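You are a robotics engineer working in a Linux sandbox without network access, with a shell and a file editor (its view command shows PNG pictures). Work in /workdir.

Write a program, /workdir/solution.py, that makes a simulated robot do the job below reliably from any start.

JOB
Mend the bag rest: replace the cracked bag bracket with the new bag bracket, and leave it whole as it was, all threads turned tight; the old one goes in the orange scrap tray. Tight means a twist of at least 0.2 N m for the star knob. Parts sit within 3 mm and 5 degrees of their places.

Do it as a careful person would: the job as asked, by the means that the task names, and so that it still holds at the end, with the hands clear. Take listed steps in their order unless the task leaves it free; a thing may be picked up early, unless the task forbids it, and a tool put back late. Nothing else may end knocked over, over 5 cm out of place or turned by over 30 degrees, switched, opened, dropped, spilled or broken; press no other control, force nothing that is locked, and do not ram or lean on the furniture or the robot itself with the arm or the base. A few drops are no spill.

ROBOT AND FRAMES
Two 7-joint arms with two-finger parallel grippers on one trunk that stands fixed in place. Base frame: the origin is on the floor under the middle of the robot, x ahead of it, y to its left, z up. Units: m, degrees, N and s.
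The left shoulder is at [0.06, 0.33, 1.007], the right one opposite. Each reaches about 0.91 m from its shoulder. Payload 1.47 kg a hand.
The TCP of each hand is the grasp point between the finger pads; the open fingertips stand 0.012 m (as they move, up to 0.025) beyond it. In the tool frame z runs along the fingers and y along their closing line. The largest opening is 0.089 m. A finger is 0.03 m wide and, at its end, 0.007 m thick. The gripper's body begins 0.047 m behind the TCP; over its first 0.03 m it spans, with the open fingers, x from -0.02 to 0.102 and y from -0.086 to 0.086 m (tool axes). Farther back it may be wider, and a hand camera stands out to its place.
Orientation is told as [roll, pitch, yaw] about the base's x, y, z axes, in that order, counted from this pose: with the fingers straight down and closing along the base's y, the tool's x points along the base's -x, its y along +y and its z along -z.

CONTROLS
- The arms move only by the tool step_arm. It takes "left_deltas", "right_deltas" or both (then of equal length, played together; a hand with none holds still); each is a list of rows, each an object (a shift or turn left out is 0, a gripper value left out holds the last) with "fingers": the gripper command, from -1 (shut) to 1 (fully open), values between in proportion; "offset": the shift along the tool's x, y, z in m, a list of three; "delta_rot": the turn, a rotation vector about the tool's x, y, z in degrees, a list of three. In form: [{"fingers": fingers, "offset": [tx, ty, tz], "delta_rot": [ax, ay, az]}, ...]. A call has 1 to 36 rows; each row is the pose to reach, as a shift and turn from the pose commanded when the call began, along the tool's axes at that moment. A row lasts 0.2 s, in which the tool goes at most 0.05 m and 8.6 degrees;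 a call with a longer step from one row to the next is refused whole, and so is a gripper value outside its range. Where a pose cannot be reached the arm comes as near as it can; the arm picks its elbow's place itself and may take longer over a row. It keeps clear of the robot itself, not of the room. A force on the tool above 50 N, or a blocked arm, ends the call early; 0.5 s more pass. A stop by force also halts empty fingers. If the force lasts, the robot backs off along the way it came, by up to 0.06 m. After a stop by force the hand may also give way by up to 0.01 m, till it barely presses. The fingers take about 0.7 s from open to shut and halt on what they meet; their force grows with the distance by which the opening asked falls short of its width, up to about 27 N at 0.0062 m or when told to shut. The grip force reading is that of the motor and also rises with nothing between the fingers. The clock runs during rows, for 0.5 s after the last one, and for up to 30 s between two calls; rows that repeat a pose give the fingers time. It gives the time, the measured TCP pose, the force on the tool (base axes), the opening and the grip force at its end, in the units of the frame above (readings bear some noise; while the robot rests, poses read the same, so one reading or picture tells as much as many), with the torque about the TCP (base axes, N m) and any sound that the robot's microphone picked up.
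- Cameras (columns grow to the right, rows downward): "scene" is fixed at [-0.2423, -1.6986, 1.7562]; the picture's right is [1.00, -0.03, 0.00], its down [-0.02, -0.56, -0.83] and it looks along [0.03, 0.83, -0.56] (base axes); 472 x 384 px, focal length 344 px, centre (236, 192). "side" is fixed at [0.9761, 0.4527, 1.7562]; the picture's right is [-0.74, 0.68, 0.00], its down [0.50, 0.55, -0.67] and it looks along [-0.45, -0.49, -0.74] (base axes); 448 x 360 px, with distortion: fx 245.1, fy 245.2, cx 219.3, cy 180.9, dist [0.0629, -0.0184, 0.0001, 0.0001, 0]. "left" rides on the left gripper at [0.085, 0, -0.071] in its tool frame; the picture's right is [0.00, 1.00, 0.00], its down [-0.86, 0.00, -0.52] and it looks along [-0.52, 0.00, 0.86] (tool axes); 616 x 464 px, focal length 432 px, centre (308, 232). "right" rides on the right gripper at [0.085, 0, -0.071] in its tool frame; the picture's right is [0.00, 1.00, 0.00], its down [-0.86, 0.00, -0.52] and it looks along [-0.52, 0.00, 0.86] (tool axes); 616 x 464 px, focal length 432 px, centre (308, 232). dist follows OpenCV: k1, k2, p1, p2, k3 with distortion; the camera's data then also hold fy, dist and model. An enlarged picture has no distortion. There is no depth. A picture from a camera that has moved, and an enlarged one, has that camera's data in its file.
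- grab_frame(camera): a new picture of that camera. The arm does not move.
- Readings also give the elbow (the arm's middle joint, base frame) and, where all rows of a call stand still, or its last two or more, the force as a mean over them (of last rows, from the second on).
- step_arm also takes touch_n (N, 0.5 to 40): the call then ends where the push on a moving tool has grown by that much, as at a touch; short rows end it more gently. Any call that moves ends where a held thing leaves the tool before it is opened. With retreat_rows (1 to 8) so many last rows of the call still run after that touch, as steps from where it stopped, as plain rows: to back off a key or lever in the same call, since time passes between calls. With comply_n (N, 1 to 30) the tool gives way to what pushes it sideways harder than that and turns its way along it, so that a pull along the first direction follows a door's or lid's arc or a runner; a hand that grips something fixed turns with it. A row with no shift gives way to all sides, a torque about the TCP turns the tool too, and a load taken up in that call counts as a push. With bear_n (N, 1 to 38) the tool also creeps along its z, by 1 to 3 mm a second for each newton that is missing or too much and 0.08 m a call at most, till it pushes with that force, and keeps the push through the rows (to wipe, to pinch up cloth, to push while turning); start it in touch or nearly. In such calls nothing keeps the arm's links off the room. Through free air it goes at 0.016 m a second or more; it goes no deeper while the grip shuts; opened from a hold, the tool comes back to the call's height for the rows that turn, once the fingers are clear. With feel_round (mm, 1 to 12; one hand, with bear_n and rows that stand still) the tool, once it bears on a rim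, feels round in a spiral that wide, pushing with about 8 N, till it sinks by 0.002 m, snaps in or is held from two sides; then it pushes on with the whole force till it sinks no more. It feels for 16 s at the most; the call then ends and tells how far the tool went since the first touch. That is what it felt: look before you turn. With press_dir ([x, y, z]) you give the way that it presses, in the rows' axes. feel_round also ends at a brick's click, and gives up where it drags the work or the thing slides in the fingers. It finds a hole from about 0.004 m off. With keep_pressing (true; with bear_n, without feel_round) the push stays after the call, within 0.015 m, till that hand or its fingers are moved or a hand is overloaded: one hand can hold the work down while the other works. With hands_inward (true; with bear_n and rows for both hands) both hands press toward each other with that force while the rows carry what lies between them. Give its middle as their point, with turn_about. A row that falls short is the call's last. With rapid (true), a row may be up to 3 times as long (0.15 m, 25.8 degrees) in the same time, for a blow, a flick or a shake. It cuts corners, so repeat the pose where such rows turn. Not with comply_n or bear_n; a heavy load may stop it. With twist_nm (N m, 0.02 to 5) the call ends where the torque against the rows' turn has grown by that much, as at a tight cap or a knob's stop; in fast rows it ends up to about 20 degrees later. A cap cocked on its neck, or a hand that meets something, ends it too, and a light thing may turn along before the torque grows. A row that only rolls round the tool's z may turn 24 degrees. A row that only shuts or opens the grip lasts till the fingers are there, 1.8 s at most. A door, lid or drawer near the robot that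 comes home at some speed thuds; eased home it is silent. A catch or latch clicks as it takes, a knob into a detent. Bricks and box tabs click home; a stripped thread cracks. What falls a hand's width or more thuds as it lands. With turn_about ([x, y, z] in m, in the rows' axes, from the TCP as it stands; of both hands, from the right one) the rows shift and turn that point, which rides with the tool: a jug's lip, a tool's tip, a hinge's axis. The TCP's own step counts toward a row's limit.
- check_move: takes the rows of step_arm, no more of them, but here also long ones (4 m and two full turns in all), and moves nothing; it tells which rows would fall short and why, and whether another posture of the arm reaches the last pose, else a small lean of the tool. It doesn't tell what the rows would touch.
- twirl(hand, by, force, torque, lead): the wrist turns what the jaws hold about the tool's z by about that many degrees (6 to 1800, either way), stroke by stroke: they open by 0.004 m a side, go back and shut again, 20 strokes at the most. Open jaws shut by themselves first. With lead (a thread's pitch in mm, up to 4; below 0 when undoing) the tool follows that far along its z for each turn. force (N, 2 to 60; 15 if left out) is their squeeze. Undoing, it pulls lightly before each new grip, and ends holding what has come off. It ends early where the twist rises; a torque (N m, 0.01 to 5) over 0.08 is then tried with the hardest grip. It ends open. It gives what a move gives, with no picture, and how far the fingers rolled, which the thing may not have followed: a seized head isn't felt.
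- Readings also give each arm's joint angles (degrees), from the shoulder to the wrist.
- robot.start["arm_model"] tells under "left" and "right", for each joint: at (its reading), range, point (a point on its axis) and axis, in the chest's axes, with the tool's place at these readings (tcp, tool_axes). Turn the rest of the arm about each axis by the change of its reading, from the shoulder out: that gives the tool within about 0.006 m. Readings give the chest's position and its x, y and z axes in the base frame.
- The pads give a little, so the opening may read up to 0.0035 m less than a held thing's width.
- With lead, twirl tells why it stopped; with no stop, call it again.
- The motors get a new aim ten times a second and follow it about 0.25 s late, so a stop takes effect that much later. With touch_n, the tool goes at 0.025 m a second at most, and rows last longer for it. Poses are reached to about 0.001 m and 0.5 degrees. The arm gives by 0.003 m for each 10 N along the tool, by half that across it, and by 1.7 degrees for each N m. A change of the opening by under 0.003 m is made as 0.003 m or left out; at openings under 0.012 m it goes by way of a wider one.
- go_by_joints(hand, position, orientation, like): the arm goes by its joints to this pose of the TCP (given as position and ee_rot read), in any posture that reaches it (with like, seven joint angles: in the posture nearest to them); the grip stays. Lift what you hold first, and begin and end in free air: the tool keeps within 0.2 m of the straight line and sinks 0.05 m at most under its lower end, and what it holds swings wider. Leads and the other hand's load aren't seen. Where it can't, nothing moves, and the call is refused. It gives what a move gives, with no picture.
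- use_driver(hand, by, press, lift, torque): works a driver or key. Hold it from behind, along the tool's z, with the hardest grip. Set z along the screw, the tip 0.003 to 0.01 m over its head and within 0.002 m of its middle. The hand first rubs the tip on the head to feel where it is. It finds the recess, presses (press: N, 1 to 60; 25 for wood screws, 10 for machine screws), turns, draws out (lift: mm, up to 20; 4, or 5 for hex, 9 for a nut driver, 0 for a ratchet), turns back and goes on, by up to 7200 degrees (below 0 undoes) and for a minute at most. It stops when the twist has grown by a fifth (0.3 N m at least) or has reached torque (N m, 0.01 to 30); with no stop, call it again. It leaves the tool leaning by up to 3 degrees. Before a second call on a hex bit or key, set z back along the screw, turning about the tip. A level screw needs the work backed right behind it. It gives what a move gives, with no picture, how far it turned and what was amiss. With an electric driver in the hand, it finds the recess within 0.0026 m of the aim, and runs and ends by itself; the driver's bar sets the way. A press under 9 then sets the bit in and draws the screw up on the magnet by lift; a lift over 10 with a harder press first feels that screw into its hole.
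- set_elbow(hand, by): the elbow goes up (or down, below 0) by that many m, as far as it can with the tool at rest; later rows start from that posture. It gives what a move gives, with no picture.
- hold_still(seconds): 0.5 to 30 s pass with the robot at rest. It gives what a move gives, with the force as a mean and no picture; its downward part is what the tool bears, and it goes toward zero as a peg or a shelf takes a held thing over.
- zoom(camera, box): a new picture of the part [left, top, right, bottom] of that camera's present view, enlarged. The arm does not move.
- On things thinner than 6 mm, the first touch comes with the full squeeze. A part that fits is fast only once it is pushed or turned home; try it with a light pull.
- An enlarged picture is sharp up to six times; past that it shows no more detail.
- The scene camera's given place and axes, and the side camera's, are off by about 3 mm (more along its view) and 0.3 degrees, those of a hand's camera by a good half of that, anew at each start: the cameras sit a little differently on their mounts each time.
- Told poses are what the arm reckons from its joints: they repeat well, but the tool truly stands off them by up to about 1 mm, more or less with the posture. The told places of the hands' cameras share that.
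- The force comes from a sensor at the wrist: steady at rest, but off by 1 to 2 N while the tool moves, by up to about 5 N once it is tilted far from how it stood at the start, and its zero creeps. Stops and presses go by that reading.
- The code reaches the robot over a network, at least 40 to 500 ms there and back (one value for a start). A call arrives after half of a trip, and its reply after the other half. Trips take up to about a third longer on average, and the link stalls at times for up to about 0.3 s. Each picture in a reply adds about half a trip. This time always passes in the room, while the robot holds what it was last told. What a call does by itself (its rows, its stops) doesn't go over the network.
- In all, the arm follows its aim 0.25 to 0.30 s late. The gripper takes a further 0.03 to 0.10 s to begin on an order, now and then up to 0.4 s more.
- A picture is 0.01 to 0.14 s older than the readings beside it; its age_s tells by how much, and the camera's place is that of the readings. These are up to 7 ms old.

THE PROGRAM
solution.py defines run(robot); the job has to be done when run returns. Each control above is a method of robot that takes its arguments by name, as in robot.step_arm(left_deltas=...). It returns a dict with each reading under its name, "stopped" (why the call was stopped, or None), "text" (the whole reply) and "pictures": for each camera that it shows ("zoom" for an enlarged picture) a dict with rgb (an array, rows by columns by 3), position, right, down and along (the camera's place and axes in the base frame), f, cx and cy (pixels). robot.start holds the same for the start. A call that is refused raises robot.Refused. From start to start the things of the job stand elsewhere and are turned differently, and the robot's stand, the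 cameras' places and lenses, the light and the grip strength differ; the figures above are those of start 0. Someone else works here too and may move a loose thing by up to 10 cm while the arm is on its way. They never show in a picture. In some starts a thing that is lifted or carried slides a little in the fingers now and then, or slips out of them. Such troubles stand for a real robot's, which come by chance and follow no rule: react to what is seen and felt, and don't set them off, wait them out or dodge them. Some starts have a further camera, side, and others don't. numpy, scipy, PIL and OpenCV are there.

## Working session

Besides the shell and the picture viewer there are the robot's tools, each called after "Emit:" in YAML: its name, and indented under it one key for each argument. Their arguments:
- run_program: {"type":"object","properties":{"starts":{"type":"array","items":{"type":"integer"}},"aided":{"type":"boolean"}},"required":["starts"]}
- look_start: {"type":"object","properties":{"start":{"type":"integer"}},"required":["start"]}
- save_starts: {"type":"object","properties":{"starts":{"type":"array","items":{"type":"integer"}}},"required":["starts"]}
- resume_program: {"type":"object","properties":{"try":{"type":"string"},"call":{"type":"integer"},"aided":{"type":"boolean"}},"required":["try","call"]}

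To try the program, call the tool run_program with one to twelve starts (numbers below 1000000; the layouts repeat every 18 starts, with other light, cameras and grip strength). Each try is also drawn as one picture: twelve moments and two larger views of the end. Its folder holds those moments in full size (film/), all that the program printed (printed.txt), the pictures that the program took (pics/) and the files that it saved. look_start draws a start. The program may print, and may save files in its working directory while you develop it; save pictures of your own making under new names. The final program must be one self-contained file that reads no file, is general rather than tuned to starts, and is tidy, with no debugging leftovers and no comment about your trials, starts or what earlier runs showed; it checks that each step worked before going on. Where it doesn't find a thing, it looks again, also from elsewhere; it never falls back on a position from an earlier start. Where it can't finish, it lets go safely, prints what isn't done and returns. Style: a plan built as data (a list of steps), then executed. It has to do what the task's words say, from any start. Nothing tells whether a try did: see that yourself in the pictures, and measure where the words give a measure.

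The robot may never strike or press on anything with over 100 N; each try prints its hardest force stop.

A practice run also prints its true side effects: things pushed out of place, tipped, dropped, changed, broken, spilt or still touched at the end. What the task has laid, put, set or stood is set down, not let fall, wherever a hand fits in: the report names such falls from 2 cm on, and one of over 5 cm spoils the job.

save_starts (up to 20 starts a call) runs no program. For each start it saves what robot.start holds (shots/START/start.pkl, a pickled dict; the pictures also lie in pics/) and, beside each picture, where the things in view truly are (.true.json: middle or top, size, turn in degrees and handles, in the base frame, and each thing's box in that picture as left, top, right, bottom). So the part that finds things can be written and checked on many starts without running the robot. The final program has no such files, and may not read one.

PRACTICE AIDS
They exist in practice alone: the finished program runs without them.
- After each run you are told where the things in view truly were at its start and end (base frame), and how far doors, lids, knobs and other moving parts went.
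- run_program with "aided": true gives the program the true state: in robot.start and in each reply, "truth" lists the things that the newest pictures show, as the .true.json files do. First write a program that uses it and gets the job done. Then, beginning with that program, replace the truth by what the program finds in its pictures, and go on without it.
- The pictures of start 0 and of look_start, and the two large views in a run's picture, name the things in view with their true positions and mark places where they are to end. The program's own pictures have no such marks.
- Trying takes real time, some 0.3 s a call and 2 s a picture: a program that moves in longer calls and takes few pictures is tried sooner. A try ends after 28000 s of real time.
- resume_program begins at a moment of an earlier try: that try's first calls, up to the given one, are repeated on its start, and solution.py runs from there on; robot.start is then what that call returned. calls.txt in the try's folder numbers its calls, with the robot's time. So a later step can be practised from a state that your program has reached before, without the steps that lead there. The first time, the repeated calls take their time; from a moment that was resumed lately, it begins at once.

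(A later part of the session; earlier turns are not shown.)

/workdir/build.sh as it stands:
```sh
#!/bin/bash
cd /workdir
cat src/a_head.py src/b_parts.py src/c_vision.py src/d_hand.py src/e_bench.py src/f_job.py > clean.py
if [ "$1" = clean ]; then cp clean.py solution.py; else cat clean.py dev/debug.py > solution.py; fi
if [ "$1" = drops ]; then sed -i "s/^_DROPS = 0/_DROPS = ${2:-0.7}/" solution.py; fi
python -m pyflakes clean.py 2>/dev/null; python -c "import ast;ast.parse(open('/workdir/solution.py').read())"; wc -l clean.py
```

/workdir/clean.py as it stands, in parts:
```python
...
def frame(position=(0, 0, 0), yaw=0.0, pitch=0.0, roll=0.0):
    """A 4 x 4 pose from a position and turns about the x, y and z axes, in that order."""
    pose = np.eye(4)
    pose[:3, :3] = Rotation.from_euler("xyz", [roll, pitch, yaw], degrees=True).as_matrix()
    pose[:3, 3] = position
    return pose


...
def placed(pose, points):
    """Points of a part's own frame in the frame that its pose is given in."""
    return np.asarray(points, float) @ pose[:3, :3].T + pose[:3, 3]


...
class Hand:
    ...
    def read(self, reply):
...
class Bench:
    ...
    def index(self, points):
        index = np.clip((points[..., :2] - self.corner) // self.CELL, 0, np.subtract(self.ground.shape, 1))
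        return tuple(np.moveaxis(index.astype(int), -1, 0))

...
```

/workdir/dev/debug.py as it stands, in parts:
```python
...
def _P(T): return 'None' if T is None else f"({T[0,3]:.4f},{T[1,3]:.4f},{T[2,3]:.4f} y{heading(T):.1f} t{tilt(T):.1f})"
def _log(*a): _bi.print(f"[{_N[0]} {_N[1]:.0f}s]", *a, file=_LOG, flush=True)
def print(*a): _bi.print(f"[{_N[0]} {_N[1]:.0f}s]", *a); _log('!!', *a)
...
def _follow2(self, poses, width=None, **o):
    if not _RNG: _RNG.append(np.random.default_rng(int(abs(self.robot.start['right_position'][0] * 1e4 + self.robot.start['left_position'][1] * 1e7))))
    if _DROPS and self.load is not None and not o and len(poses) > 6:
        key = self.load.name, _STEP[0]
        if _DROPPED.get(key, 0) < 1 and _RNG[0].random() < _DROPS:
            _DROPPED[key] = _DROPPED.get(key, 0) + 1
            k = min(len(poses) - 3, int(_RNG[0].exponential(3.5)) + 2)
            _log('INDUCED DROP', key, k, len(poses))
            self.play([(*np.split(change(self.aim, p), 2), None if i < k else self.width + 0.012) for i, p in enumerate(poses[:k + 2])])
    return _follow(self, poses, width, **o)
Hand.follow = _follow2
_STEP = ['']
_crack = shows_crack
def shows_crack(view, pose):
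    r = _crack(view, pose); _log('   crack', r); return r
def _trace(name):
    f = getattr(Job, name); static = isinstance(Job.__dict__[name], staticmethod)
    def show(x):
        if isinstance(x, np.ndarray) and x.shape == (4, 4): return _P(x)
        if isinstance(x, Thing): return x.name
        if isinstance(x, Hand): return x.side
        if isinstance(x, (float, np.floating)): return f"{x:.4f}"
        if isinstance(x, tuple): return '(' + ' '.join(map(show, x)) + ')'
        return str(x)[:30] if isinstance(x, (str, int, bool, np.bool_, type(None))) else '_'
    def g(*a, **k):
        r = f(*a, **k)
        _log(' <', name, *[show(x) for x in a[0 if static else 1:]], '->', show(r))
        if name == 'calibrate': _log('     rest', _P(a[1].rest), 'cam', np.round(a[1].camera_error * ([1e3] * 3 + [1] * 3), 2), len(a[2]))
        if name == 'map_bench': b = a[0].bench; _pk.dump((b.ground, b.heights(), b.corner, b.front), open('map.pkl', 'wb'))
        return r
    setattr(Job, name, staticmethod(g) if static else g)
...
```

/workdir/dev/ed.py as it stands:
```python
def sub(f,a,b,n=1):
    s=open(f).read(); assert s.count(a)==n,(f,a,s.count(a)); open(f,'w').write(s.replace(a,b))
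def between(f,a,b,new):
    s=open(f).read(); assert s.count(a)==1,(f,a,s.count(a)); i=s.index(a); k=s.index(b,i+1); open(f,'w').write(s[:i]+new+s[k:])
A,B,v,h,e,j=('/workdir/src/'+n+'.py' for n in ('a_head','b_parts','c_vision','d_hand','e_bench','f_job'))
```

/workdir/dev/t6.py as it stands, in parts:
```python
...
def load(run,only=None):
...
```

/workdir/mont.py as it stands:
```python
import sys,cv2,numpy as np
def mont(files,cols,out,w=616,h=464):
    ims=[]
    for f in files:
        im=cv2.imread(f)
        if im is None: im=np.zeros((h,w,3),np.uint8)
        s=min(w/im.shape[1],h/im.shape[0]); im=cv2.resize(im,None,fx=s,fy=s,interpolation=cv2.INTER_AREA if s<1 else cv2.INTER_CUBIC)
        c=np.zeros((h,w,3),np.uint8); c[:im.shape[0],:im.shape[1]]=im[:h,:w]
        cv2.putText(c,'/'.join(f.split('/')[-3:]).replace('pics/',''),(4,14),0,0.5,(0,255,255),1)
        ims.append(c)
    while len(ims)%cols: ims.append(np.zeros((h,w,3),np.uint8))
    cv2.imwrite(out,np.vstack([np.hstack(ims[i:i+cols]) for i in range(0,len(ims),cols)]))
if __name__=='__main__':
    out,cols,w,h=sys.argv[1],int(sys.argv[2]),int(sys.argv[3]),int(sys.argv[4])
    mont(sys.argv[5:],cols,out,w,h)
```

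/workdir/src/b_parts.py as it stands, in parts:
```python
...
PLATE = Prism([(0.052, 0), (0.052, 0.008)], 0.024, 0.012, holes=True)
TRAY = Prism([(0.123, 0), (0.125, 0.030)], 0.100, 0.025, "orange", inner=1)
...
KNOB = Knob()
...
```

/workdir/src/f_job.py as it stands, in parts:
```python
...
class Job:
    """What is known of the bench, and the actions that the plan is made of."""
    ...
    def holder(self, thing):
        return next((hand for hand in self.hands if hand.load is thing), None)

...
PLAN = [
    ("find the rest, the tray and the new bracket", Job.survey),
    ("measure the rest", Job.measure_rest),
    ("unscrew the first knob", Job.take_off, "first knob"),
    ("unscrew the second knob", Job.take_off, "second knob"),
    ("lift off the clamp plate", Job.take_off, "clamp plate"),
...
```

```bash
cd /workdir && python - <<'E'
exec(open('dev/ed.py').read())
d='/workdir/dev/debug.py'
sub(d,"if _DROPPED.get(key, 0) < 1 and _RNG[0].random() < _DROPS:","if _DROPPED.get(key, 0) < 1 and _RNG[0].random() < _DROPS * (0.6 if self.load.part is KNOB else 1):")
sub(d,"int(_RNG[0].exponential(3.5)) + 2)","int(_RNG[0].exponential(2.0)) + 1)")
sub(d,"_STEP = ['']\n","""_STEP = ['']
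def _fake_move(job, thing):
    key = thing.name, 'move'
    if _DROPS and key not in _DROPPED and not thing.fitted and not thing.askew and not thing.lost and not job.holder(thing):
        _DROPPED[key] = 1
        if _RNG[0].random() < (0.6 if thing.part in (TRAY, PLATE) else 0.25):
            room = job.bench.room(thing)
            for _ in range(300):
                a, r = _RNG[0].uniform(0, 6.28), _RNG[0].uniform(0.02, 0.10)
                pose = frame((r * np.cos(a), r * np.sin(a), 0)) @ thing.pose @ frame(yaw=_RNG[0].uniform(-25, 25))
                if room[job.bench.index(placed(pose, thing.part.points))].min() > 0.01:
                    _log('FAKED MOVE', thing.name, _P(thing.pose), _P(pose)); thing.pose = pose; break
_fit_step, _scrap, _screw = Job.fit, Job.scrap, Job.screw_on
def _wrap(f, tray=False):
    def g(job, name): _fake_move(job, job.tray if tray else job.things[name]); return f(job, name)
    return g
_W = {Job.fit: _wrap(Job.fit), Job.screw_on: _wrap(Job.screw_on), Job.scrap: _wrap(Job.scrap, True)}
PLAN[:] = [(w, _W.get(a, a), *r) for w, a, *r in PLAN]
""")
E
./build.sh drops 0.35; export OMP_NUM_THREADS=1; timeout 300 python dev/fake.py 3 2>&1 | tail -5
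```

```text
1519 clean.py
== 3
Done: the new bracket is fitted, both knobs are tight and the cracked bracket is in the tray.
   sim 513s calls 184 cpu 3 minslack 0.0005 put k0 [0.583 0.058 0.741]; put k1 [ 0.742 -0.213  0.741]; r pl rpy[ 0.  0. 90.] off-0.000; put pl [ 0.663 -0.223  0.741]; l old rpy[ 0. 10. 90.] off-0.004; put old [0.657 0.181 0.744]; r new rpy[  0.   0. -77.] off0.000; put new [ 0.68  -0.025  0.782]; r pl rpy[ 0.  0. 60.] off0.000; put pl [ 0.68  -0.025  0.798]
```

Emit:
run_program:
  starts: [54,55,57,60,62,63,67,68]
  aided: true

```text
start 54: the program ran to its end; ended at 836 s after 324 calls; force stops 0; side effects: none; picture: runs/025_start54/film.png
truly, at the start (base frame, m): new bag bracket middle [0.675, -0.178, 0.765], turned 13.0 degrees; clamp plate middle [0.68, 0.025, 0.802], turned -90.0 degrees; star knob middle [0.68, 0.059, 0.815], turned -90.0 degrees; star knob middle [0.68, -0.009, 0.815], turned -90.0 degrees; cracked bag bracket middle [0.68, 0.025, 0.807], turned -90.0 degrees; scrap top [0.676, 0.224, 0.744], turned 3.0 degrees; green plug middle [0.547, -0.354, 0.746], turned 0.0 degrees; yellow plug middle [0.597, -0.36, 0.746], turned 180.0 degrees; red plug middle [0.635, -0.339, 0.746], turned 0.0 degrees; blue plug middle [0.679, -0.334, 0.746], turned 0.0 degrees; green grinding wheel middle [0.65, 0.385, 0.78], turned -90.0 degrees; orange scrap tray middle [0.676, 0.224, 0.755], turned 3.0 degrees; round wooden prop middle [0.65, 0.385, 0.755], turned -90.0 degrees
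truly, at the end (base frame, m): new bag bracket middle [0.68, 0.024, 0.807], turned 90.0 degrees; clamp plate middle [0.68, 0.024, 0.802], turned -90.0 degrees; star knob middle [0.68, 0.059, 0.815], turned -89.0 degrees; star knob middle [0.68, -0.009, 0.815], turned -108.0 degrees; cracked bag bracket middle [0.676, 0.224, 0.769], turned 3.0 degrees; scrap top [0.676, 0.224, 0.744], turned 3.0 degrees; green plug middle [0.547, -0.354, 0.746], turned 0.0 degrees; yellow plug middle [0.597, -0.36, 0.746], turned 180.0 degrees; green grinding wheel middle [0.65, 0.385, 0.78], turned -90.0 degrees; reducing bush middle [0.57, 0.475, 0.749], turned -90.0 degrees; red plug middle [0.635, -0.339, 0.746], turned 0.0 degrees; round wooden prop middle [0.65, 0.385, 0.755], turned -90.0 degrees; paper blotter middle [0.585, 0.56, 0.758], turned -90.0 degrees; blue plug middle [0.679, -0.334, 0.746], turned 0.0 degrees; brass hand nut middle [0.645, 0.488, 0.748], turned -90.0 degrees; orange scrap tray middle [0.676, 0.224, 0.755], turned 3.0 degrees
[96 258s] Trouble (lift off the clamp plate): the clamp plate left the fingers
[249 653s] Trouble (screw the second knob tight): the fingers shut to 0.000 m, not on the second knob
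[322 826s] Done: the new bracket is fitted, both knobs are tight and the cracked bracket is in the tray.
[324 835s] cpu 84

start 55: the program ran to its end; ended at 882 s after 288 calls; force stops 0; side effects: none; picture: runs/025_start55/film.png
truly, at the start (base frame, m): new bag bracket middle [0.705, -0.345, 0.765], turned 168.0 degrees; clamp plate middle [0.73, -0.125, 0.802], turned -90.0 degrees; star knob middle [0.73, -0.091, 0.815], turned -90.0 degrees; star knob middle [0.73, -0.159, 0.815], turned -90.0 degrees; cracked bag bracket middle [0.73, -0.125, 0.807], turned -90.0 degrees; scrap top [0.71, 0.066, 0.744], turned -8.0 degrees; green plug middle [0.597, -0.504, 0.746], turned 0.0 degrees
truly, at the end (base frame, m): new bag bracket middle [0.705, -0.345, 0.765], turned 168.0 degrees; clamp plate middle [0.818, -0.113, 0.744], turned -102.0 degrees; star knob middle [0.633, -0.194, 0.749], turned -104.0 degrees; star knob middle [0.633, -0.124, 0.749], turned -156.0 degrees; cracked bag bracket middle [0.702, 0.002, 0.767], turned -147.0 degrees; scrap top [0.71, 0.066, 0.744], turned -8.0 degrees; reducing bush middle [0.62, 0.325, 0.749], turned -90.0 degrees; paper blotter middle [0.635, 0.41, 0.758], turned -90.0 degrees; green plug middle [0.597, -0.504, 0.746], turned 0.0 degrees; blotter rest middle [0.635, 0.455, 0.751], turned -90.0 degrees; paper blotter middle [0.635, 0.5, 0.758], turned -90.0 degrees; green grinding wheel middle [0.7, 0.235, 0.78], turned -90.0 degrees; brass hand nut middle [0.695, 0.338, 0.748], turned -90.0 degrees; yellow plug middle [0.646, -0.511, 0.746], turned 180.0 degrees; round wooden prop middle [0.7, 0.235, 0.755], turned -90.0 degrees; red plug middle [0.685, -0.489, 0.746], turned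 0.0 degrees
[81 225s] Trouble (lift off the clamp plate): the clamp plate left the fingers
[105 316s] Trouble (lay the cracked bracket in the scrap tray): the cracked bracket left the fingers
[152 460s] Trouble (lay the cracked bracket in the scrap tray): the cracked bracket is not to be seen
[196 599s] Trouble (lay the cracked bracket in the scrap tray): the cracked bracket is not to be seen
[241 738s] Trouble (lay the cracked bracket in the scrap tray): the cracked bracket is not to be seen
[285 875s] Trouble (lay the cracked bracket in the scrap tray): the cracked bracket is not to be seen
[287 879s] Not done: lay the cracked bracket in the scrap tray; fit the new bracket; put the clamp plate back; screw the first knob tight; screw the second knob tight
[288 882s] cpu 268

start 57: the program ran to its end; ended at 504 s after 214 calls; force stops 0; side effects: none; picture: runs/025_start57/film.png
truly, at the start (base frame, m): new bag bracket middle [0.579, -0.096, 0.765], turned 103.0 degrees; clamp plate middle [0.68, -0.025, 0.802], turned -90.0 degrees; star knob middle [0.68, 0.009, 0.815], turned -90.0 degrees; star knob middle [0.68, -0.059, 0.815], turned -90.0 degrees; cracked bag bracket middle [0.68, -0.025, 0.807], turned -90.0 degrees; scrap top [0.657, 0.181, 0.744], turned 17.0 degrees; green grinding wheel middle [0.65, 0.335, 0.78], turned -90.0 degrees; green plug middle [0.547, -0.404, 0.746], turned 0.0 degrees; orange scrap tray middle [0.657, 0.181, 0.755], turned 17.0 degrees; round wooden prop middle [0.65, 0.335, 0.755], turned -90.0 degrees; yellow plug middle [0.597, -0.41, 0.746], turned 180.0 degrees; red plug middle [0.635, -0.389, 0.746], turned 0.0 degrees; reducing bush middle [0.57, 0.425, 0.749], turned -90.0 degrees
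truly, at the end (base frame, m): new bag bracket middle [0.563, -0.187, 0.765], turned 104.0 degrees; clamp plate middle [0.664, -0.253, 0.744], turned 180.0 degrees; star knob middle [0.583, 0.055, 0.749], turned -81.0 degrees; star knob middle [0.722, -0.184, 0.749], turned -44.0 degrees; cracked bag bracket middle [0.657, 0.181, 0.769], turned -164.0 degrees; scrap top [0.657, 0.181, 0.744], turned 17.0 degrees; green plug middle [0.547, -0.404, 0.746], turned 0.0 degrees; reducing bush middle [0.57, 0.425, 0.749], turned -90.0 degrees; green grinding wheel middle [0.65, 0.335, 0.78], turned -90.0 degrees; yellow plug middle [0.597, -0.41, 0.746], turned 180.0 degrees; paper blotter middle [0.585, 0.51, 0.758], turned -90.0 degrees; red plug middle [0.635, -0.389, 0.746], turned 0.0 degrees; round wooden prop middle [0.65, 0.335, 0.755], turned -90.0 degrees; brass hand nut middle [0.645, 0.438, 0.748], turned -90.0 degrees; blue plug middle [0.679, -0.384, 0.746], turned 0.0 degrees; blotter rest middle [0.585, 0.555, 0.751], turned -90.0 degrees
ray): the cracked bracket left the fingers
[171 438s] Trouble (lay the cracked bracket in the scrap tray): nothing bears the cracked bracket
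[172 440s] Trouble (let go safely): this grip does not bring the cracked bracket to the bench
[173 441s] Trouble (let go safely): this grip does not bring the cracked bracket to the bench
[174 442s] Trouble (let go safely): this grip does not bring the cracked bracket to the bench
[175 443s] Trouble (let go safely): this grip does not bring the cracked bracket to the bench
[176 444s] Trouble (let go safely): this grip does not bring the cracked bracket to the bench
[182 454s] Trouble (lay the cracked bracket in the scrap tray): nothing bears the cracked bracket
[183 455s] Trouble (let go safely): this grip does not bring the cracked bracket to the bench
[184 456s] Trouble (let go safely): this grip does not bring the cracked bracket to the bench
[185 458s] Trouble (let go safely): this grip does not bring the cracked bracket to the bench
[186 459s] Trouble (let go safely): this grip does not bring the cracked bracket to the bench
[187 460s] Trouble (let go safely): this grip does not bring the cracked bracket to the bench
[193 470s] Trouble (lay the cracked bracket in the scrap tray): nothing bears the cracked bracket
[194 471s] Trouble (let go safely): this grip does not bring the cracked bracket to the bench
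[195 472s] Trouble (let go safely): this grip does not bring the cracked bracket to the bench
[196 474s] Trouble (let go safely): this grip does not bring the cracked bracket to the bench
[197 475s] Trouble (let go safely): this grip does not bring the cracked bracket to the bench
[198 476s] Trouble (let go safely): this grip does not bring the cracked bracket to the bench
[204 486s] Trouble (lay the cracked bracket in the scrap tray): nothing bears the cracked bracket
[205 487s] Trouble (let go safely): this grip does not bring the cracked bracket to the bench
[206 488s] Trouble (let go safely): this grip does not bring the cracked bracket to the bench
[207 490s] Trouble (let go safely): this grip does not bring the cracked bracket to the bench
[208 491s] Trouble (let go safely): this grip does not bring the cracked bracket to the bench
[209 492s] Trouble (let go safely): this grip does not bring the cracked bracket to the bench
[209 492s] Not done: lay the cracked bracket in the scrap tray; fit the new bracket; put the clamp plate back; screw the first knob tight; screw the second knob tight
[214 504s] cpu 53

start 60: the program ran to its end; ended at 881 s after 311 calls; force stops 0; side effects: none; picture: runs/025_start60/film.png
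truly, at the start (base frame, m): new bag bracket middle [0.572, -0.061, 0.765], turned -110.0 degrees; clamp plate middle [0.68, -0.025, 0.802], turned -90.0 degrees; star knob middle [0.68, 0.009, 0.815], turned -90.0 degrees; star knob middle [0.68, -0.059, 0.815], turned -90.0 degrees; cracked bag bracket middle [0.68, -0.025, 0.807], turned -90.0 degrees; scrap top [0.666, 0.2, 0.744], turned 2.0 degrees
truly, at the end (base frame, m): new bag bracket middle [0.572, -0.061, 0.765], turned -110.0 degrees; clamp plate middle [0.714, -0.212, 0.744], turned -120.0 degrees; star knob middle [0.612, -0.163, 0.749], turned -85.0 degrees; star knob middle [0.603, 0.096, 0.749], turned -132.0 degrees; cracked bag bracket middle [0.728, 0.183, 0.783], turned 0.0 degrees; scrap top [0.666, 0.199, 0.744], turned 2.0 degrees; green plug middle [0.547, -0.404, 0.746], turned 0.0 degrees; reducing bush middle [0.57, 0.425, 0.749], turned -90.0 degrees; green grinding wheel middle [0.65, 0.335, 0.78], turned -90.0 degrees; yellow plug middle [0.597, -0.41, 0.746], turned 180.0 degrees; paper blotter middle [0.585, 0.51, 0.758], turned -90.0 degrees; round wooden prop middle [0.65, 0.335, 0.755], turned -90.0 degrees; red plug middle [0.635, -0.389, 0.746], turned 0.0 degrees; brass hand nut middle [0.645, 0.438, 0.748], turned -90.0 degrees; blue plug middle [0.679, -0.384, 0.746], turned 0.0 degrees; blotter rest middle [0.585, 0.555, 0.751], turned -90.0 degrees
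[86 234s] Trouble (unscrew the second knob): the second knob left the fingers
[133 338s] Trouble (lay the cracked bracket in the scrap tray): the cracked bracket left the fingers
[177 474s] Trouble (lay the cracked bracket in the scrap tray): the cracked bracket is not to be seen
[220 608s] Trouble (lay the cracked bracket in the scrap tray): the cracked bracket is not to be seen
[264 742s] Trouble (lay the cracked bracket in the scrap tray): the cracked bracket is not to be seen
[308 875s] Trouble (lay the cracked bracket in the scrap tray): the cracked bracket is not to be seen
[310 879s] Not done: lay the cracked bracket in the scrap tray; fit the new bracket; put the clamp plate back; screw the first knob tight; screw the second knob tight
[311 881s] cpu 227

start 62: the program ran to its end; ended at 916 s after 313 calls; force stops 0; side effects: bb old on the floor; bb old was dropped, not set down; picture: runs/025_start62/film.png
truly, at the start (base frame, m): new bag bracket middle [0.654, -0.329, 0.765], turned -17.0 degrees; clamp plate middle [0.68, -0.125, 0.802], turned -90.0 degrees; star knob middle [0.68, -0.091, 0.815], turned -90.0 degrees; star knob middle [0.68, -0.159, 0.815], turned -90.0 degrees; cracked bag bracket middle [0.68, -0.125, 0.807], turned -90.0 degrees; scrap top [0.708, 0.092, 0.744], turned -8.0 degrees; green plug middle [0.547, -0.504, 0.746], turned 0.0 degrees; yellow plug middle [0.596, -0.51, 0.746], turned 180.0 degrees; red plug middle [0.635, -0.489, 0.746], turned 0.0 degrees; blue plug middle [0.679, -0.484, 0.746], turned 0.0 degrees; green grinding wheel middle [0.65, 0.235, 0.78], turned -90.0 degrees; round wooden prop middle [0.65, 0.235, 0.755], turned -90.0 degrees; reducing bush middle [0.57, 0.325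, 0.749], turned -90.0 degrees
truly, at the end (base frame, m): new bag bracket middle [0.667, -0.337, 0.765], turned -13.0 degrees; clamp plate middle [0.579, -0.023, 0.744], turned -121.0 degrees; star knob middle [0.579, -0.194, 0.749], turned -96.0 degrees; star knob middle [0.579, -0.125, 0.749], turned -144.0 degrees; cracked bag bracket middle [0.394, 0.159, 0.018], turned 112.0 degrees; scrap top [0.708, 0.092, 0.744], turned -8.0 degrees; reducing bush middle [0.57, 0.325, 0.749], turned -90.0 degrees; paper blotter middle [0.585, 0.41, 0.758], turned -90.0 degrees; blotter rest middle [0.585, 0.455, 0.751], turned -90.0 degrees; green plug middle [0.547, -0.504, 0.746], turned 0.0 degrees; paper blotter middle [0.585, 0.5, 0.758], turned -90.0 degrees; green grinding wheel middle [0.65, 0.235, 0.78], turned -90.0 degrees; brass hand nut middle [0.645, 0.338, 0.748], turned -90.0 degrees; yellow plug middle [0.596, -0.51, 0.746], turned 180.0 degrees; round wooden prop middle [0.65, 0.235, 0.755], turned -90.0 degrees; red plug middle [0.635, -0.489, 0.746], turned 0.0 degrees
[81 210s] Trouble (lift off the clamp plate): the clamp plate left the fingers
[133 380s] Trouble (lay the cracked bracket in the scrap tray): the cracked bracket left the fingers
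[178 511s] Trouble (lay the cracked bracket in the scrap tray): the cracked bracket is not to be seen
[222 644s] Trouble (lay the cracked bracket in the scrap tray): the cracked bracket is not to be seen
[266 776s] Trouble (lay the cracked bracket in the scrap tray): the cracked bracket is not to be seen
[310 909s] Trouble (lay the cracked bracket in the scrap tray): the cracked bracket is not to be seen
[312 913s] Not done: lay the cracked bracket in the scrap tray; fit the new bracket; put the clamp plate back; screw the first knob tight; screw the second knob tight
[313 916s] cpu 214

start 63: the program ran to its end; ended at 346 s after 138 calls; force stops 0; side effects: none; picture: runs/025_start63/film.png
truly, at the start (base frame, m): new bag bracket middle [0.624, -0.158, 0.765], turned -99.0 degrees; clamp plate middle [0.73, -0.125, 0.802], turned -90.0 degrees; star knob middle [0.73, -0.091, 0.815], turned -90.0 degrees; star knob middle [0.73, -0.159, 0.815], turned -90.0 degrees; cracked bag bracket middle [0.73, -0.125, 0.807], turned -90.0 degrees; scrap top [0.704, 0.092, 0.744], turned -6.0 degrees; orange scrap tray middle [0.704, 0.092, 0.755], turned -6.0 degrees; green grinding wheel middle [0.7, 0.235, 0.78], turned -90.0 degrees; round wooden prop middle [0.7, 0.235, 0.755], turned -90.0 degrees; reducing bush middle [0.62, 0.325, 0.749], turned -90.0 degrees; brass hand nut middle [0.695, 0.338, 0.748], turned -90.0 degrees
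truly, at the end (base frame, m): new bag bracket middle [0.623, -0.152, 0.765], turned -98.0 degrees; clamp plate middle [0.73, -0.125, 0.802], turned -90.0 degrees; star knob middle [0.73, -0.091, 0.815], turned -90.0 degrees; star knob middle [0.664, -0.182, 0.753], turned 104.0 degrees; cracked bag bracket middle [0.73, -0.125, 0.807], turned -90.0 degrees; scrap top [0.704, 0.092, 0.744], turned -6.0 degrees; reducing bush middle [0.62, 0.325, 0.749], turned -90.0 degrees; paper blotter middle [0.635, 0.41, 0.758], turned -90.0 degrees; green plug middle [0.597, -0.504, 0.746], turned 0.0 degrees; blotter rest middle [0.635, 0.455, 0.751], turned -90.0 degrees; paper blotter middle [0.635, 0.5, 0.758], turned -90.0 degrees; green grinding wheel middle [0.7, 0.235, 0.78], turned -90.0 degrees; brass hand nut middle [0.695, 0.338, 0.748], turned -90.0 degrees; yellow plug middle [0.646, -0.511, 0.746], turned 180.0 degrees; round wooden prop middle [0.7, 0.235, 0.755], turned -90.0 degrees; red plug middle [0.685, -0.489, 0.746], turned 0.0 degrees
[45 110s] Trouble (unscrew the first knob): the first knob left the fingers
[64 156s] Trouble (unscrew the first knob): the fingers met something on their way round the first knob
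[88 216s] Trouble (unscrew the first knob): the fingers met something on their way round the first knob
[112 276s] Trouble (unscrew the first knob): the fingers met something on their way round the first knob
[133 334s] Trouble (unscrew the first knob): the fingers met something on their way round the first knob
[137 339s] Not done: unscrew the first knob; unscrew the second knob; lift off the clamp plate; lay the cracked bracket in the scrap tray; fit the new bracket; put the clamp plate back; screw the first knob tight; screw the second knob tight
[138 346s] cpu 28

start 67: the program ran to its end; ended at 661 s after 279 calls; force stops 0; side effects: none; picture: runs/025_start67/film.png
truly, at the start (base frame, m): new bag bracket middle [0.655, -0.249, 0.765], turned -170.0 degrees; clamp plate middle [0.68, -0.075, 0.802], turned -90.0 degrees; star knob middle [0.68, -0.109, 0.815], turned -90.0 degrees; cracked bag bracket middle [0.68, -0.075, 0.807], turned -90.0 degrees; scrap top [0.66, 0.146, 0.744], turned 4.0 degrees; green grinding wheel middle [0.65, 0.285, 0.78], turned -90.0 degrees; orange scrap tray middle [0.66, 0.146, 0.755], turned 4.0 degrees; round wooden prop middle [0.65, 0.285, 0.755], turned -90.0 degrees; reducing bush middle [0.57, 0.375, 0.749], turned -90.0 degrees; green plug middle [0.547, -0.454, 0.746], turned 0.0 degrees; yellow plug middle [0.596, -0.46, 0.746], turned 180.0 degrees; red plug middle [0.635, -0.439, 0.746], turned 0.0 degrees; brass hand nut middle [0.645, 0.388, 0.748], turned -90.0 degrees; paper blotter middle [0.585, 0.46, 0.758], turned -90.0 degrees; blue plug middle [0.679, -0.434, 0.746], turned 0.0 degrees
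truly, at the end (base frame, m): new bag bracket middle [0.68, -0.075, 0.807], turned -90.0 degrees; clamp plate middle [0.68, -0.075, 0.802], turned -90.0 degrees; star knob middle [0.68, -0.041, 0.815], turned -122.0 degrees; star knob middle [0.68, -0.109, 0.815], turned -93.0 degrees; cracked bag bracket middle [0.654, 0.146, 0.769], turned -176.0 degrees; scrap top [0.66, 0.146, 0.744], turned 4.0 degrees; reducing bush middle [0.57, 0.375, 0.749], turned -90.0 degrees; green plug middle [0.547, -0.454, 0.746], turned 0.0 degrees; blotter rest middle [0.585, 0.505, 0.751], turned -90.0 degrees; red plug middle [0.635, -0.439, 0.746], turned 0.0 degrees; paper blotter middle [0.585, 0.55, 0.758], turned -90.0 degrees; blue plug middle [0.679, -0.434, 0.746], turned 0.0 degrees; orange scrap tray middle [0.66, 0.146, 0.755], turned 4.0 degrees
[218 508s] Trouble (screw the second knob tight): the second knob left the fingers
[278 655s] Done: the new bracket is fitted, both knobs are tight and the cracked bracket is in the tray.
[279 660s] cpu 23

start 68: the program ran to its end; ended at 814 s after 265 calls; force stops 0; side effects: none; picture: runs/025_start68/film.png
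truly, at the start (base frame, m): new bag bracket middle [0.602, -0.263, 0.765], turned -82.0 degrees; clamp plate middle [0.68, -0.125, 0.802], turned -90.0 degrees; star knob middle [0.68, -0.091, 0.815], turned -90.0 degrees; star knob middle [0.68, -0.159, 0.815], turned -90.0 degrees; cracked bag bracket middle [0.68, -0.125, 0.807], turned -90.0 degrees; scrap top [0.742, 0.063, 0.744], turned -7.0 degrees; green plug middle [0.547, -0.504, 0.746], turned 0.0 degrees; yellow plug middle [0.596, -0.51, 0.746], turned 180.0 degrees; red plug middle [0.635, -0.489, 0.746], turned 0.0 degrees; blue plug middle [0.679, -0.484, 0.746], turned 0.0 degrees; green grinding wheel middle [0.65, 0.235, 0.78], turned -90.0 degrees; round wooden prop middle [0.65, 0.235, 0.755], turned -90.0 degrees; reducing bush middle [0.57, 0.325, 0.749], turned -90.0 degrees
truly, at the end (base frame, m): new bag bracket middle [0.552, -0.334, 0.765], turned -79.0 degrees; clamp plate middle [0.723, -0.293, 0.744], turned 180.0 degrees; star knob middle [0.583, -0.031, 0.749], turned -77.0 degrees; star knob middle [0.582, -0.101, 0.749], turned -126.0 degrees; cracked bag bracket middle [0.728, 0.042, 0.769], turned 170.0 degrees; scrap top [0.746, 0.057, 0.744], turned -7.0 degrees; reducing bush middle [0.57, 0.325, 0.749], turned -90.0 degrees; paper blotter middle [0.585, 0.41, 0.758], turned -90.0 degrees; blotter rest middle [0.585, 0.455, 0.751], turned -90.0 degrees; green plug middle [0.547, -0.504, 0.746], turned 0.0 degrees; paper blotter middle [0.585, 0.5, 0.758], turned -90.0 degrees; green grinding wheel middle [0.65, 0.235, 0.78], turned -90.0 degrees; brass hand nut middle [0.645, 0.338, 0.748], turned -90.0 degrees; yellow plug middle [0.596, -0.51, 0.746], turned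 180.0 degrees; round wooden prop middle [0.65, 0.235, 0.755], turned -90.0 degrees; red plug middle [0.635, -0.489, 0.746], turned 0.0 degrees
[70 196s] Trouble (unscrew the second knob): the second knob left the fingers
[86 234s] Trouble (unscrew the second knob): the fingers shut to 0.000 m, not on the second knob
[105 282s] Trouble (unscrew the second knob): the fingers shut to 0.019 m, not on the second knob
[138 358s] Trouble (lift off the clamp plate): the clamp plate left the fingers
[179 472s] Trouble (lay the cracked bracket in the scrap tray): the cracked bracket left the fingers
[203 561s] Trouble (lay the cracked bracket in the scrap tray): the fingers met something on their way round the cracked bracket
[222 641s] Trouble (lay the cracked bracket in the scrap tray): the fingers met something on their way round the cracked bracket
[241 722s] Trouble (lay the cracked bracket in the scrap tray): the fingers met something on their way round the cracked bracket
[260 802s] Trouble (lay the cracked bracket in the scrap tray): the fingers met something on their way round the cracked bracket
[264 808s] Not done: lay the cracked bracket in the scrap tray; fit the new bracket; put the clamp plate back; screw the first knob tight; screw the second knob tight
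[265 813s] cpu 206
```

```bash
cd /workdir; for s in 55 60 57 68; do echo "== $s"; grep -E "search 4|INDUCED|FAKED|!!" runs/025_start$s/debug.txt | grep -v "let go safely\|not to be seen" | cut -c1-210 | uniq -f2| head -14; grep truth runs/025_start$s/debug.txt | grep -o "old([^)]*)" | uniq | tail -3; done; python mont.py /tmp/m.png 2 616 464 $(python - <<'E'
import pickle,glob
for s,k in ((55,1),(60,1)):
    r=f'runs/025_start{s}'; H=pickle.load(open(r+'/hunts.pkl','rb')); M,_=pickle.load(open(r+'/meta.pkl','rb'))
    F=sorted(f for f in glob.glob(r+'/pics/*.png') if '/000_' not in f); ns=[m['n'] for m in M]
    for n in H[k]['ns'][:2]: print(F[ns.index(n)])
E
)
```

```text
== 55
[80 223s] INDUCED DROP ('clamp plate', 'lift off the clamp plate') 1 19
[81 225s] !! Trouble (lift off the clamp plate): the clamp plate left the fingers
[91 246s]    search 4 314783 19.0s ['(0.8174,-0.1133,0.7405 y77.7 t2.8) m0.62 s0.88', '(0.8100,-0.1113,0.7404 y78.5 t65.3) m0.38 s0.89', '(0.7778,-0.0294,0.7914 y41.8 t127.1) m0.34 s0.75']
[91 246s] FAKED MOVE scrap tray (0.7146,0.0637,0.7395 y172.2 t0.0) (0.7435,0.0838,0.7395 y-166.0 t0.0)
[105 316s] !! Trouble (lay the cracked bracket in the scrap tray): the cracked bracket left the fingers
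[119 349s]    search 4 274561 25.3s ['(0.7002,0.0030,0.7936 y33.4 t175.6) m0.30 s0.96', '(0.7081,-0.1041,0.7977 y90.4 t68.2) m0.29 s0.64', '(0.7136,0.0156,0.7920 y30.7 t95.7) m0.26 s0.94']
[164 487s]    search 4 272811 24.3s ['(0.7005,0.0004,0.7930 y33.6 t173.7) m0.31 s0.96', '(0.7070,-0.1113,0.8017 y91.9 t70.3) m0.29 s0.62', '(0.7089,0.0228,0.7783 y20.7 t109.7) m0.26 s0.93']
[208 626s]    search 4 268335 25.4s ['(0.7012,0.0008,0.7926 y33.5 t172.8) m0.31 s0.96', '(0.7069,-0.1116,0.8016 y91.8 t70.3) m0.29 s0.62', '(0.7090,0.0228,0.7784 y20.5 t109.3) m0.26 s0.93']
[253 765s]    search 4 275493 23.5s ['(0.7003,0.0005,0.7935 y33.6 t176.0) m0.31 s0.96', '(0.7078,-0.1095,0.7979 y90.2 t68.1) m0.28 s0.62', '(0.7093,0.0230,0.7779 y20.7 t109.5) m0.26 s0.93']
[287 879s] !! Not done: lay the cracked bracket in the scrap tray; fit the new bracket; put the clamp plate back; screw the first knob tight; screw the second knob tight
[288 882s] !! cpu 268
old(0.744,0.084,0.781 y-166 t0)
old(0.550,-0.245,1.099 y0 t29)
old(0.702,0.002,0.767 y-147 t179)
== 60
[85 232s] INDUCED DROP ('second knob', 'unscrew the second knob') 1 14
[86 234s] !! Trouble (unscrew the second knob): the second knob left the fingers
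[96 253s]    search 4 3126 4.4s ['(0.6794,0.0078,0.8141 y48.9 t24.2) m0.77 s1.00', '(0.6794,0.0088,0.8146 y29.4 t26.7) m0.77 s1.00', '(0.6809,0.0073,0.8135 y172.1 t18.2) m0.75 s1.00']
[120 308s] FAKED MOVE scrap tray (0.6681,0.1990,0.7381 y1.6 t0.0) (0.7354,0.1824,0.7381 y7.1 t0.0)
[132 336s] INDUCED DROP ('cracked bracket', 'lay the cracked bracket in the scrap tray') 1 31
[133 338s] !! Trouble (lay the cracked bracket in the scrap tray): the cracked bracket left the fingers
[145 364s]    search 4 223192 21.5s ['(0.6232,0.1418,0.7510 y1.1 t114.4) m0.38 s0.81', '(0.6599,0.1428,0.7505 y1.6 t114.3) m0.36 s0.86', '(0.7083,0.1444,0.7513 y2.5 t114.4) m0.35 s0.96']
[189 499s]    search 4 223832 20.8s ['(0.7104,0.1445,0.7508 y2.9 t114.2) m0.36 s0.96', '(0.6619,0.1429,0.7506 y1.7 t114.2) m0.36 s0.87', '(0.6949,0.1438,0.7508 y-178.3 t114.3) m0.35 s0.95']
[232 633s]    search 4 224541 22.3s ['(0.6224,0.1417,0.7510 y1.3 t114.3) m0.39 s0.81', '(0.6616,0.1429,0.7507 y1.5 t114.4) m0.36 s0.87', '(0.6351,0.1487,0.7657 y-178.1 t114.3) m0.36 s0.83']
[276 767s]    search 4 223023 20.5s ['(0.6334,0.1439,0.7548 y-1.3 t114.4) m0.37 s0.83', '(0.6616,0.1431,0.7506 y1.5 t114.2) m0.36 s0.86', '(0.6912,0.1501,0.7744 y1.4 t110.6) m0.35 s0.92']
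[310 879s] !! Not done: lay the cracked bracket in the scrap tray; fit the new bracket; put the clamp plate back; screw the first knob tight; screw the second knob tight
[311 881s] !! cpu 227
old(0.680,-0.025,0.782 y-90 t0)
old(0.735,0.182,0.786 y7 t0)
old(0.728,0.183,0.783 y0 t12)
== 57
[56 142s] INDUCED DROP ('first knob', 'unscrew the first knob') 4 11
[57 144s] !! Trouble (unscrew the first knob): the first knob left the fingers
[71 174s]    search 4 2259 3.8s ['(0.6483,-0.0248,0.7464 y96.7 t1.4) m0.73 s1.00', '(0.6501,-0.0236,0.7469 y148.4 t8.4) m0.72 s1.00', '(0.6480,-0.0275,0.7477 y25.3 t9.8) m0.70 s1.00']
[144 351s] INDUCED DROP ('cracked bracket', 'lay the cracked bracket in the scrap tray') 3 16
[145 353s] !! Trouble (lay the cracked bracket in the scrap tray): the cracked bracket left the fingers
[158 377s]    search 4 218005 20.2s ['(0.6798,-0.0053,0.8348 y83.9 t179.8) m0.45 s0.93', '(0.6702,0.1228,0.7747 y16.4 t78.6) m0.28 s0.78', '(0.6683,0.1209,0.7806 y16.7 t78.7) m0.28 s0.79']
[171 438s] !! Trouble (lay the cracked bracket in the scrap tray): nothing bears the cracked bracket
[209 492s] !! Not done: lay the cracked bracket in the scrap tray; fit the new bracket; put the clamp plate back; screw the first knob tight; screw the second knob tight
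[214 504s] !! cpu 53
old(0.658,0.181,0.820 y-163 t1)
old(0.658,0.181,0.819 y-163 t1)
old(0.658,0.182,0.820 y-163 t2)
== 68
[69 194s] INDUCED DROP ('second knob', 'unscrew the second knob') 4 11
[70 196s] !! Trouble (unscrew the second knob): the second knob left the fingers
[82 218s]    search 4 1635 4.1s ['(0.6434,-0.0682,0.7480 y167.1 t2.5) m0.77 s1.00', '(0.6454,-0.0674,0.7484 y144.6 t9.4) m0.76 s1.00', '(0.6325,-0.0743,0.7649 y117.9 t107.3) m0.60 s1.00']
[86 234s] !! Trouble (unscrew the second knob): the fingers shut to 0.000 m, not on the second knob
[100 264s]    search 4 1784 4.3s ['(0.6464,-0.0652,0.7482 y47.7 t1.6) m0.70 s1.00', '(0.6467,-0.0665,0.7484 y50.3 t5.8) m0.69 s1.00', '(0.6497,-0.0630,0.7487 y148.0 t12.3) m0.68 s1.00']
[105 282s] !! Trouble (unscrew the second knob): the fingers shut to 0.019 m, not on the second knob
[120 313s]    search 4 1813 4.1s ['(0.6485,-0.0580,0.7487 y169.4 t3.3) m0.66 s1.00', '(0.6499,-0.0607,0.7496 y53.1 t13.1) m0.64 s1.00', '(0.6377,-0.0631,0.7663 y119.3 t109.9) m0.60 s1.00']
[137 357s] INDUCED DROP ('clamp plate', 'lift off the clamp plate') 2 17
[138 358s] !! Trouble (lift off the clamp plate): the clamp plate left the fingers
[149 380s]    search 4 322338 18.7s ['(0.6798,-0.1242,0.7972 y88.7 t1.6) m0.65 s1.00', '(0.6798,-0.1242,0.7972 y88.7 t1.4) m0.65 s1.00', '(0.6799,-0.1241,0.7972 y88.7 t0.9) m0.64 s1.00']
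[164 444s] FAKED MOVE scrap tray (0.7400,0.0608,0.7387 y172.2 t0.0) (0.7561,0.0846,0.7387 y-166.6 t0.0)
[178 468s] INDUCED DROP ('cracked bracket', 'lay the cracked bracket in the scrap tray') 4 28
[179 472s] !! Trouble (lay the cracked bracket in the scrap tray): the cracked bracket left the fingers
[193 503s]    search 4 221890 21.4s ['(0.7143,0.0091,0.7504 y169.5 t105.7) m0.37 s0.95', '(0.7059,0.0109,0.7514 y169.8 t104.0) m0.36 s0.96', '(0.7344,0.0125,0.7740 y171.0 t105.7) m0.36 s0.90']
old(0.723,0.043,0.744 y169 t0)
old(0.725,0.043,0.744 y169 t0)
old(0.726,0.042,0.744 y170 t0)
```

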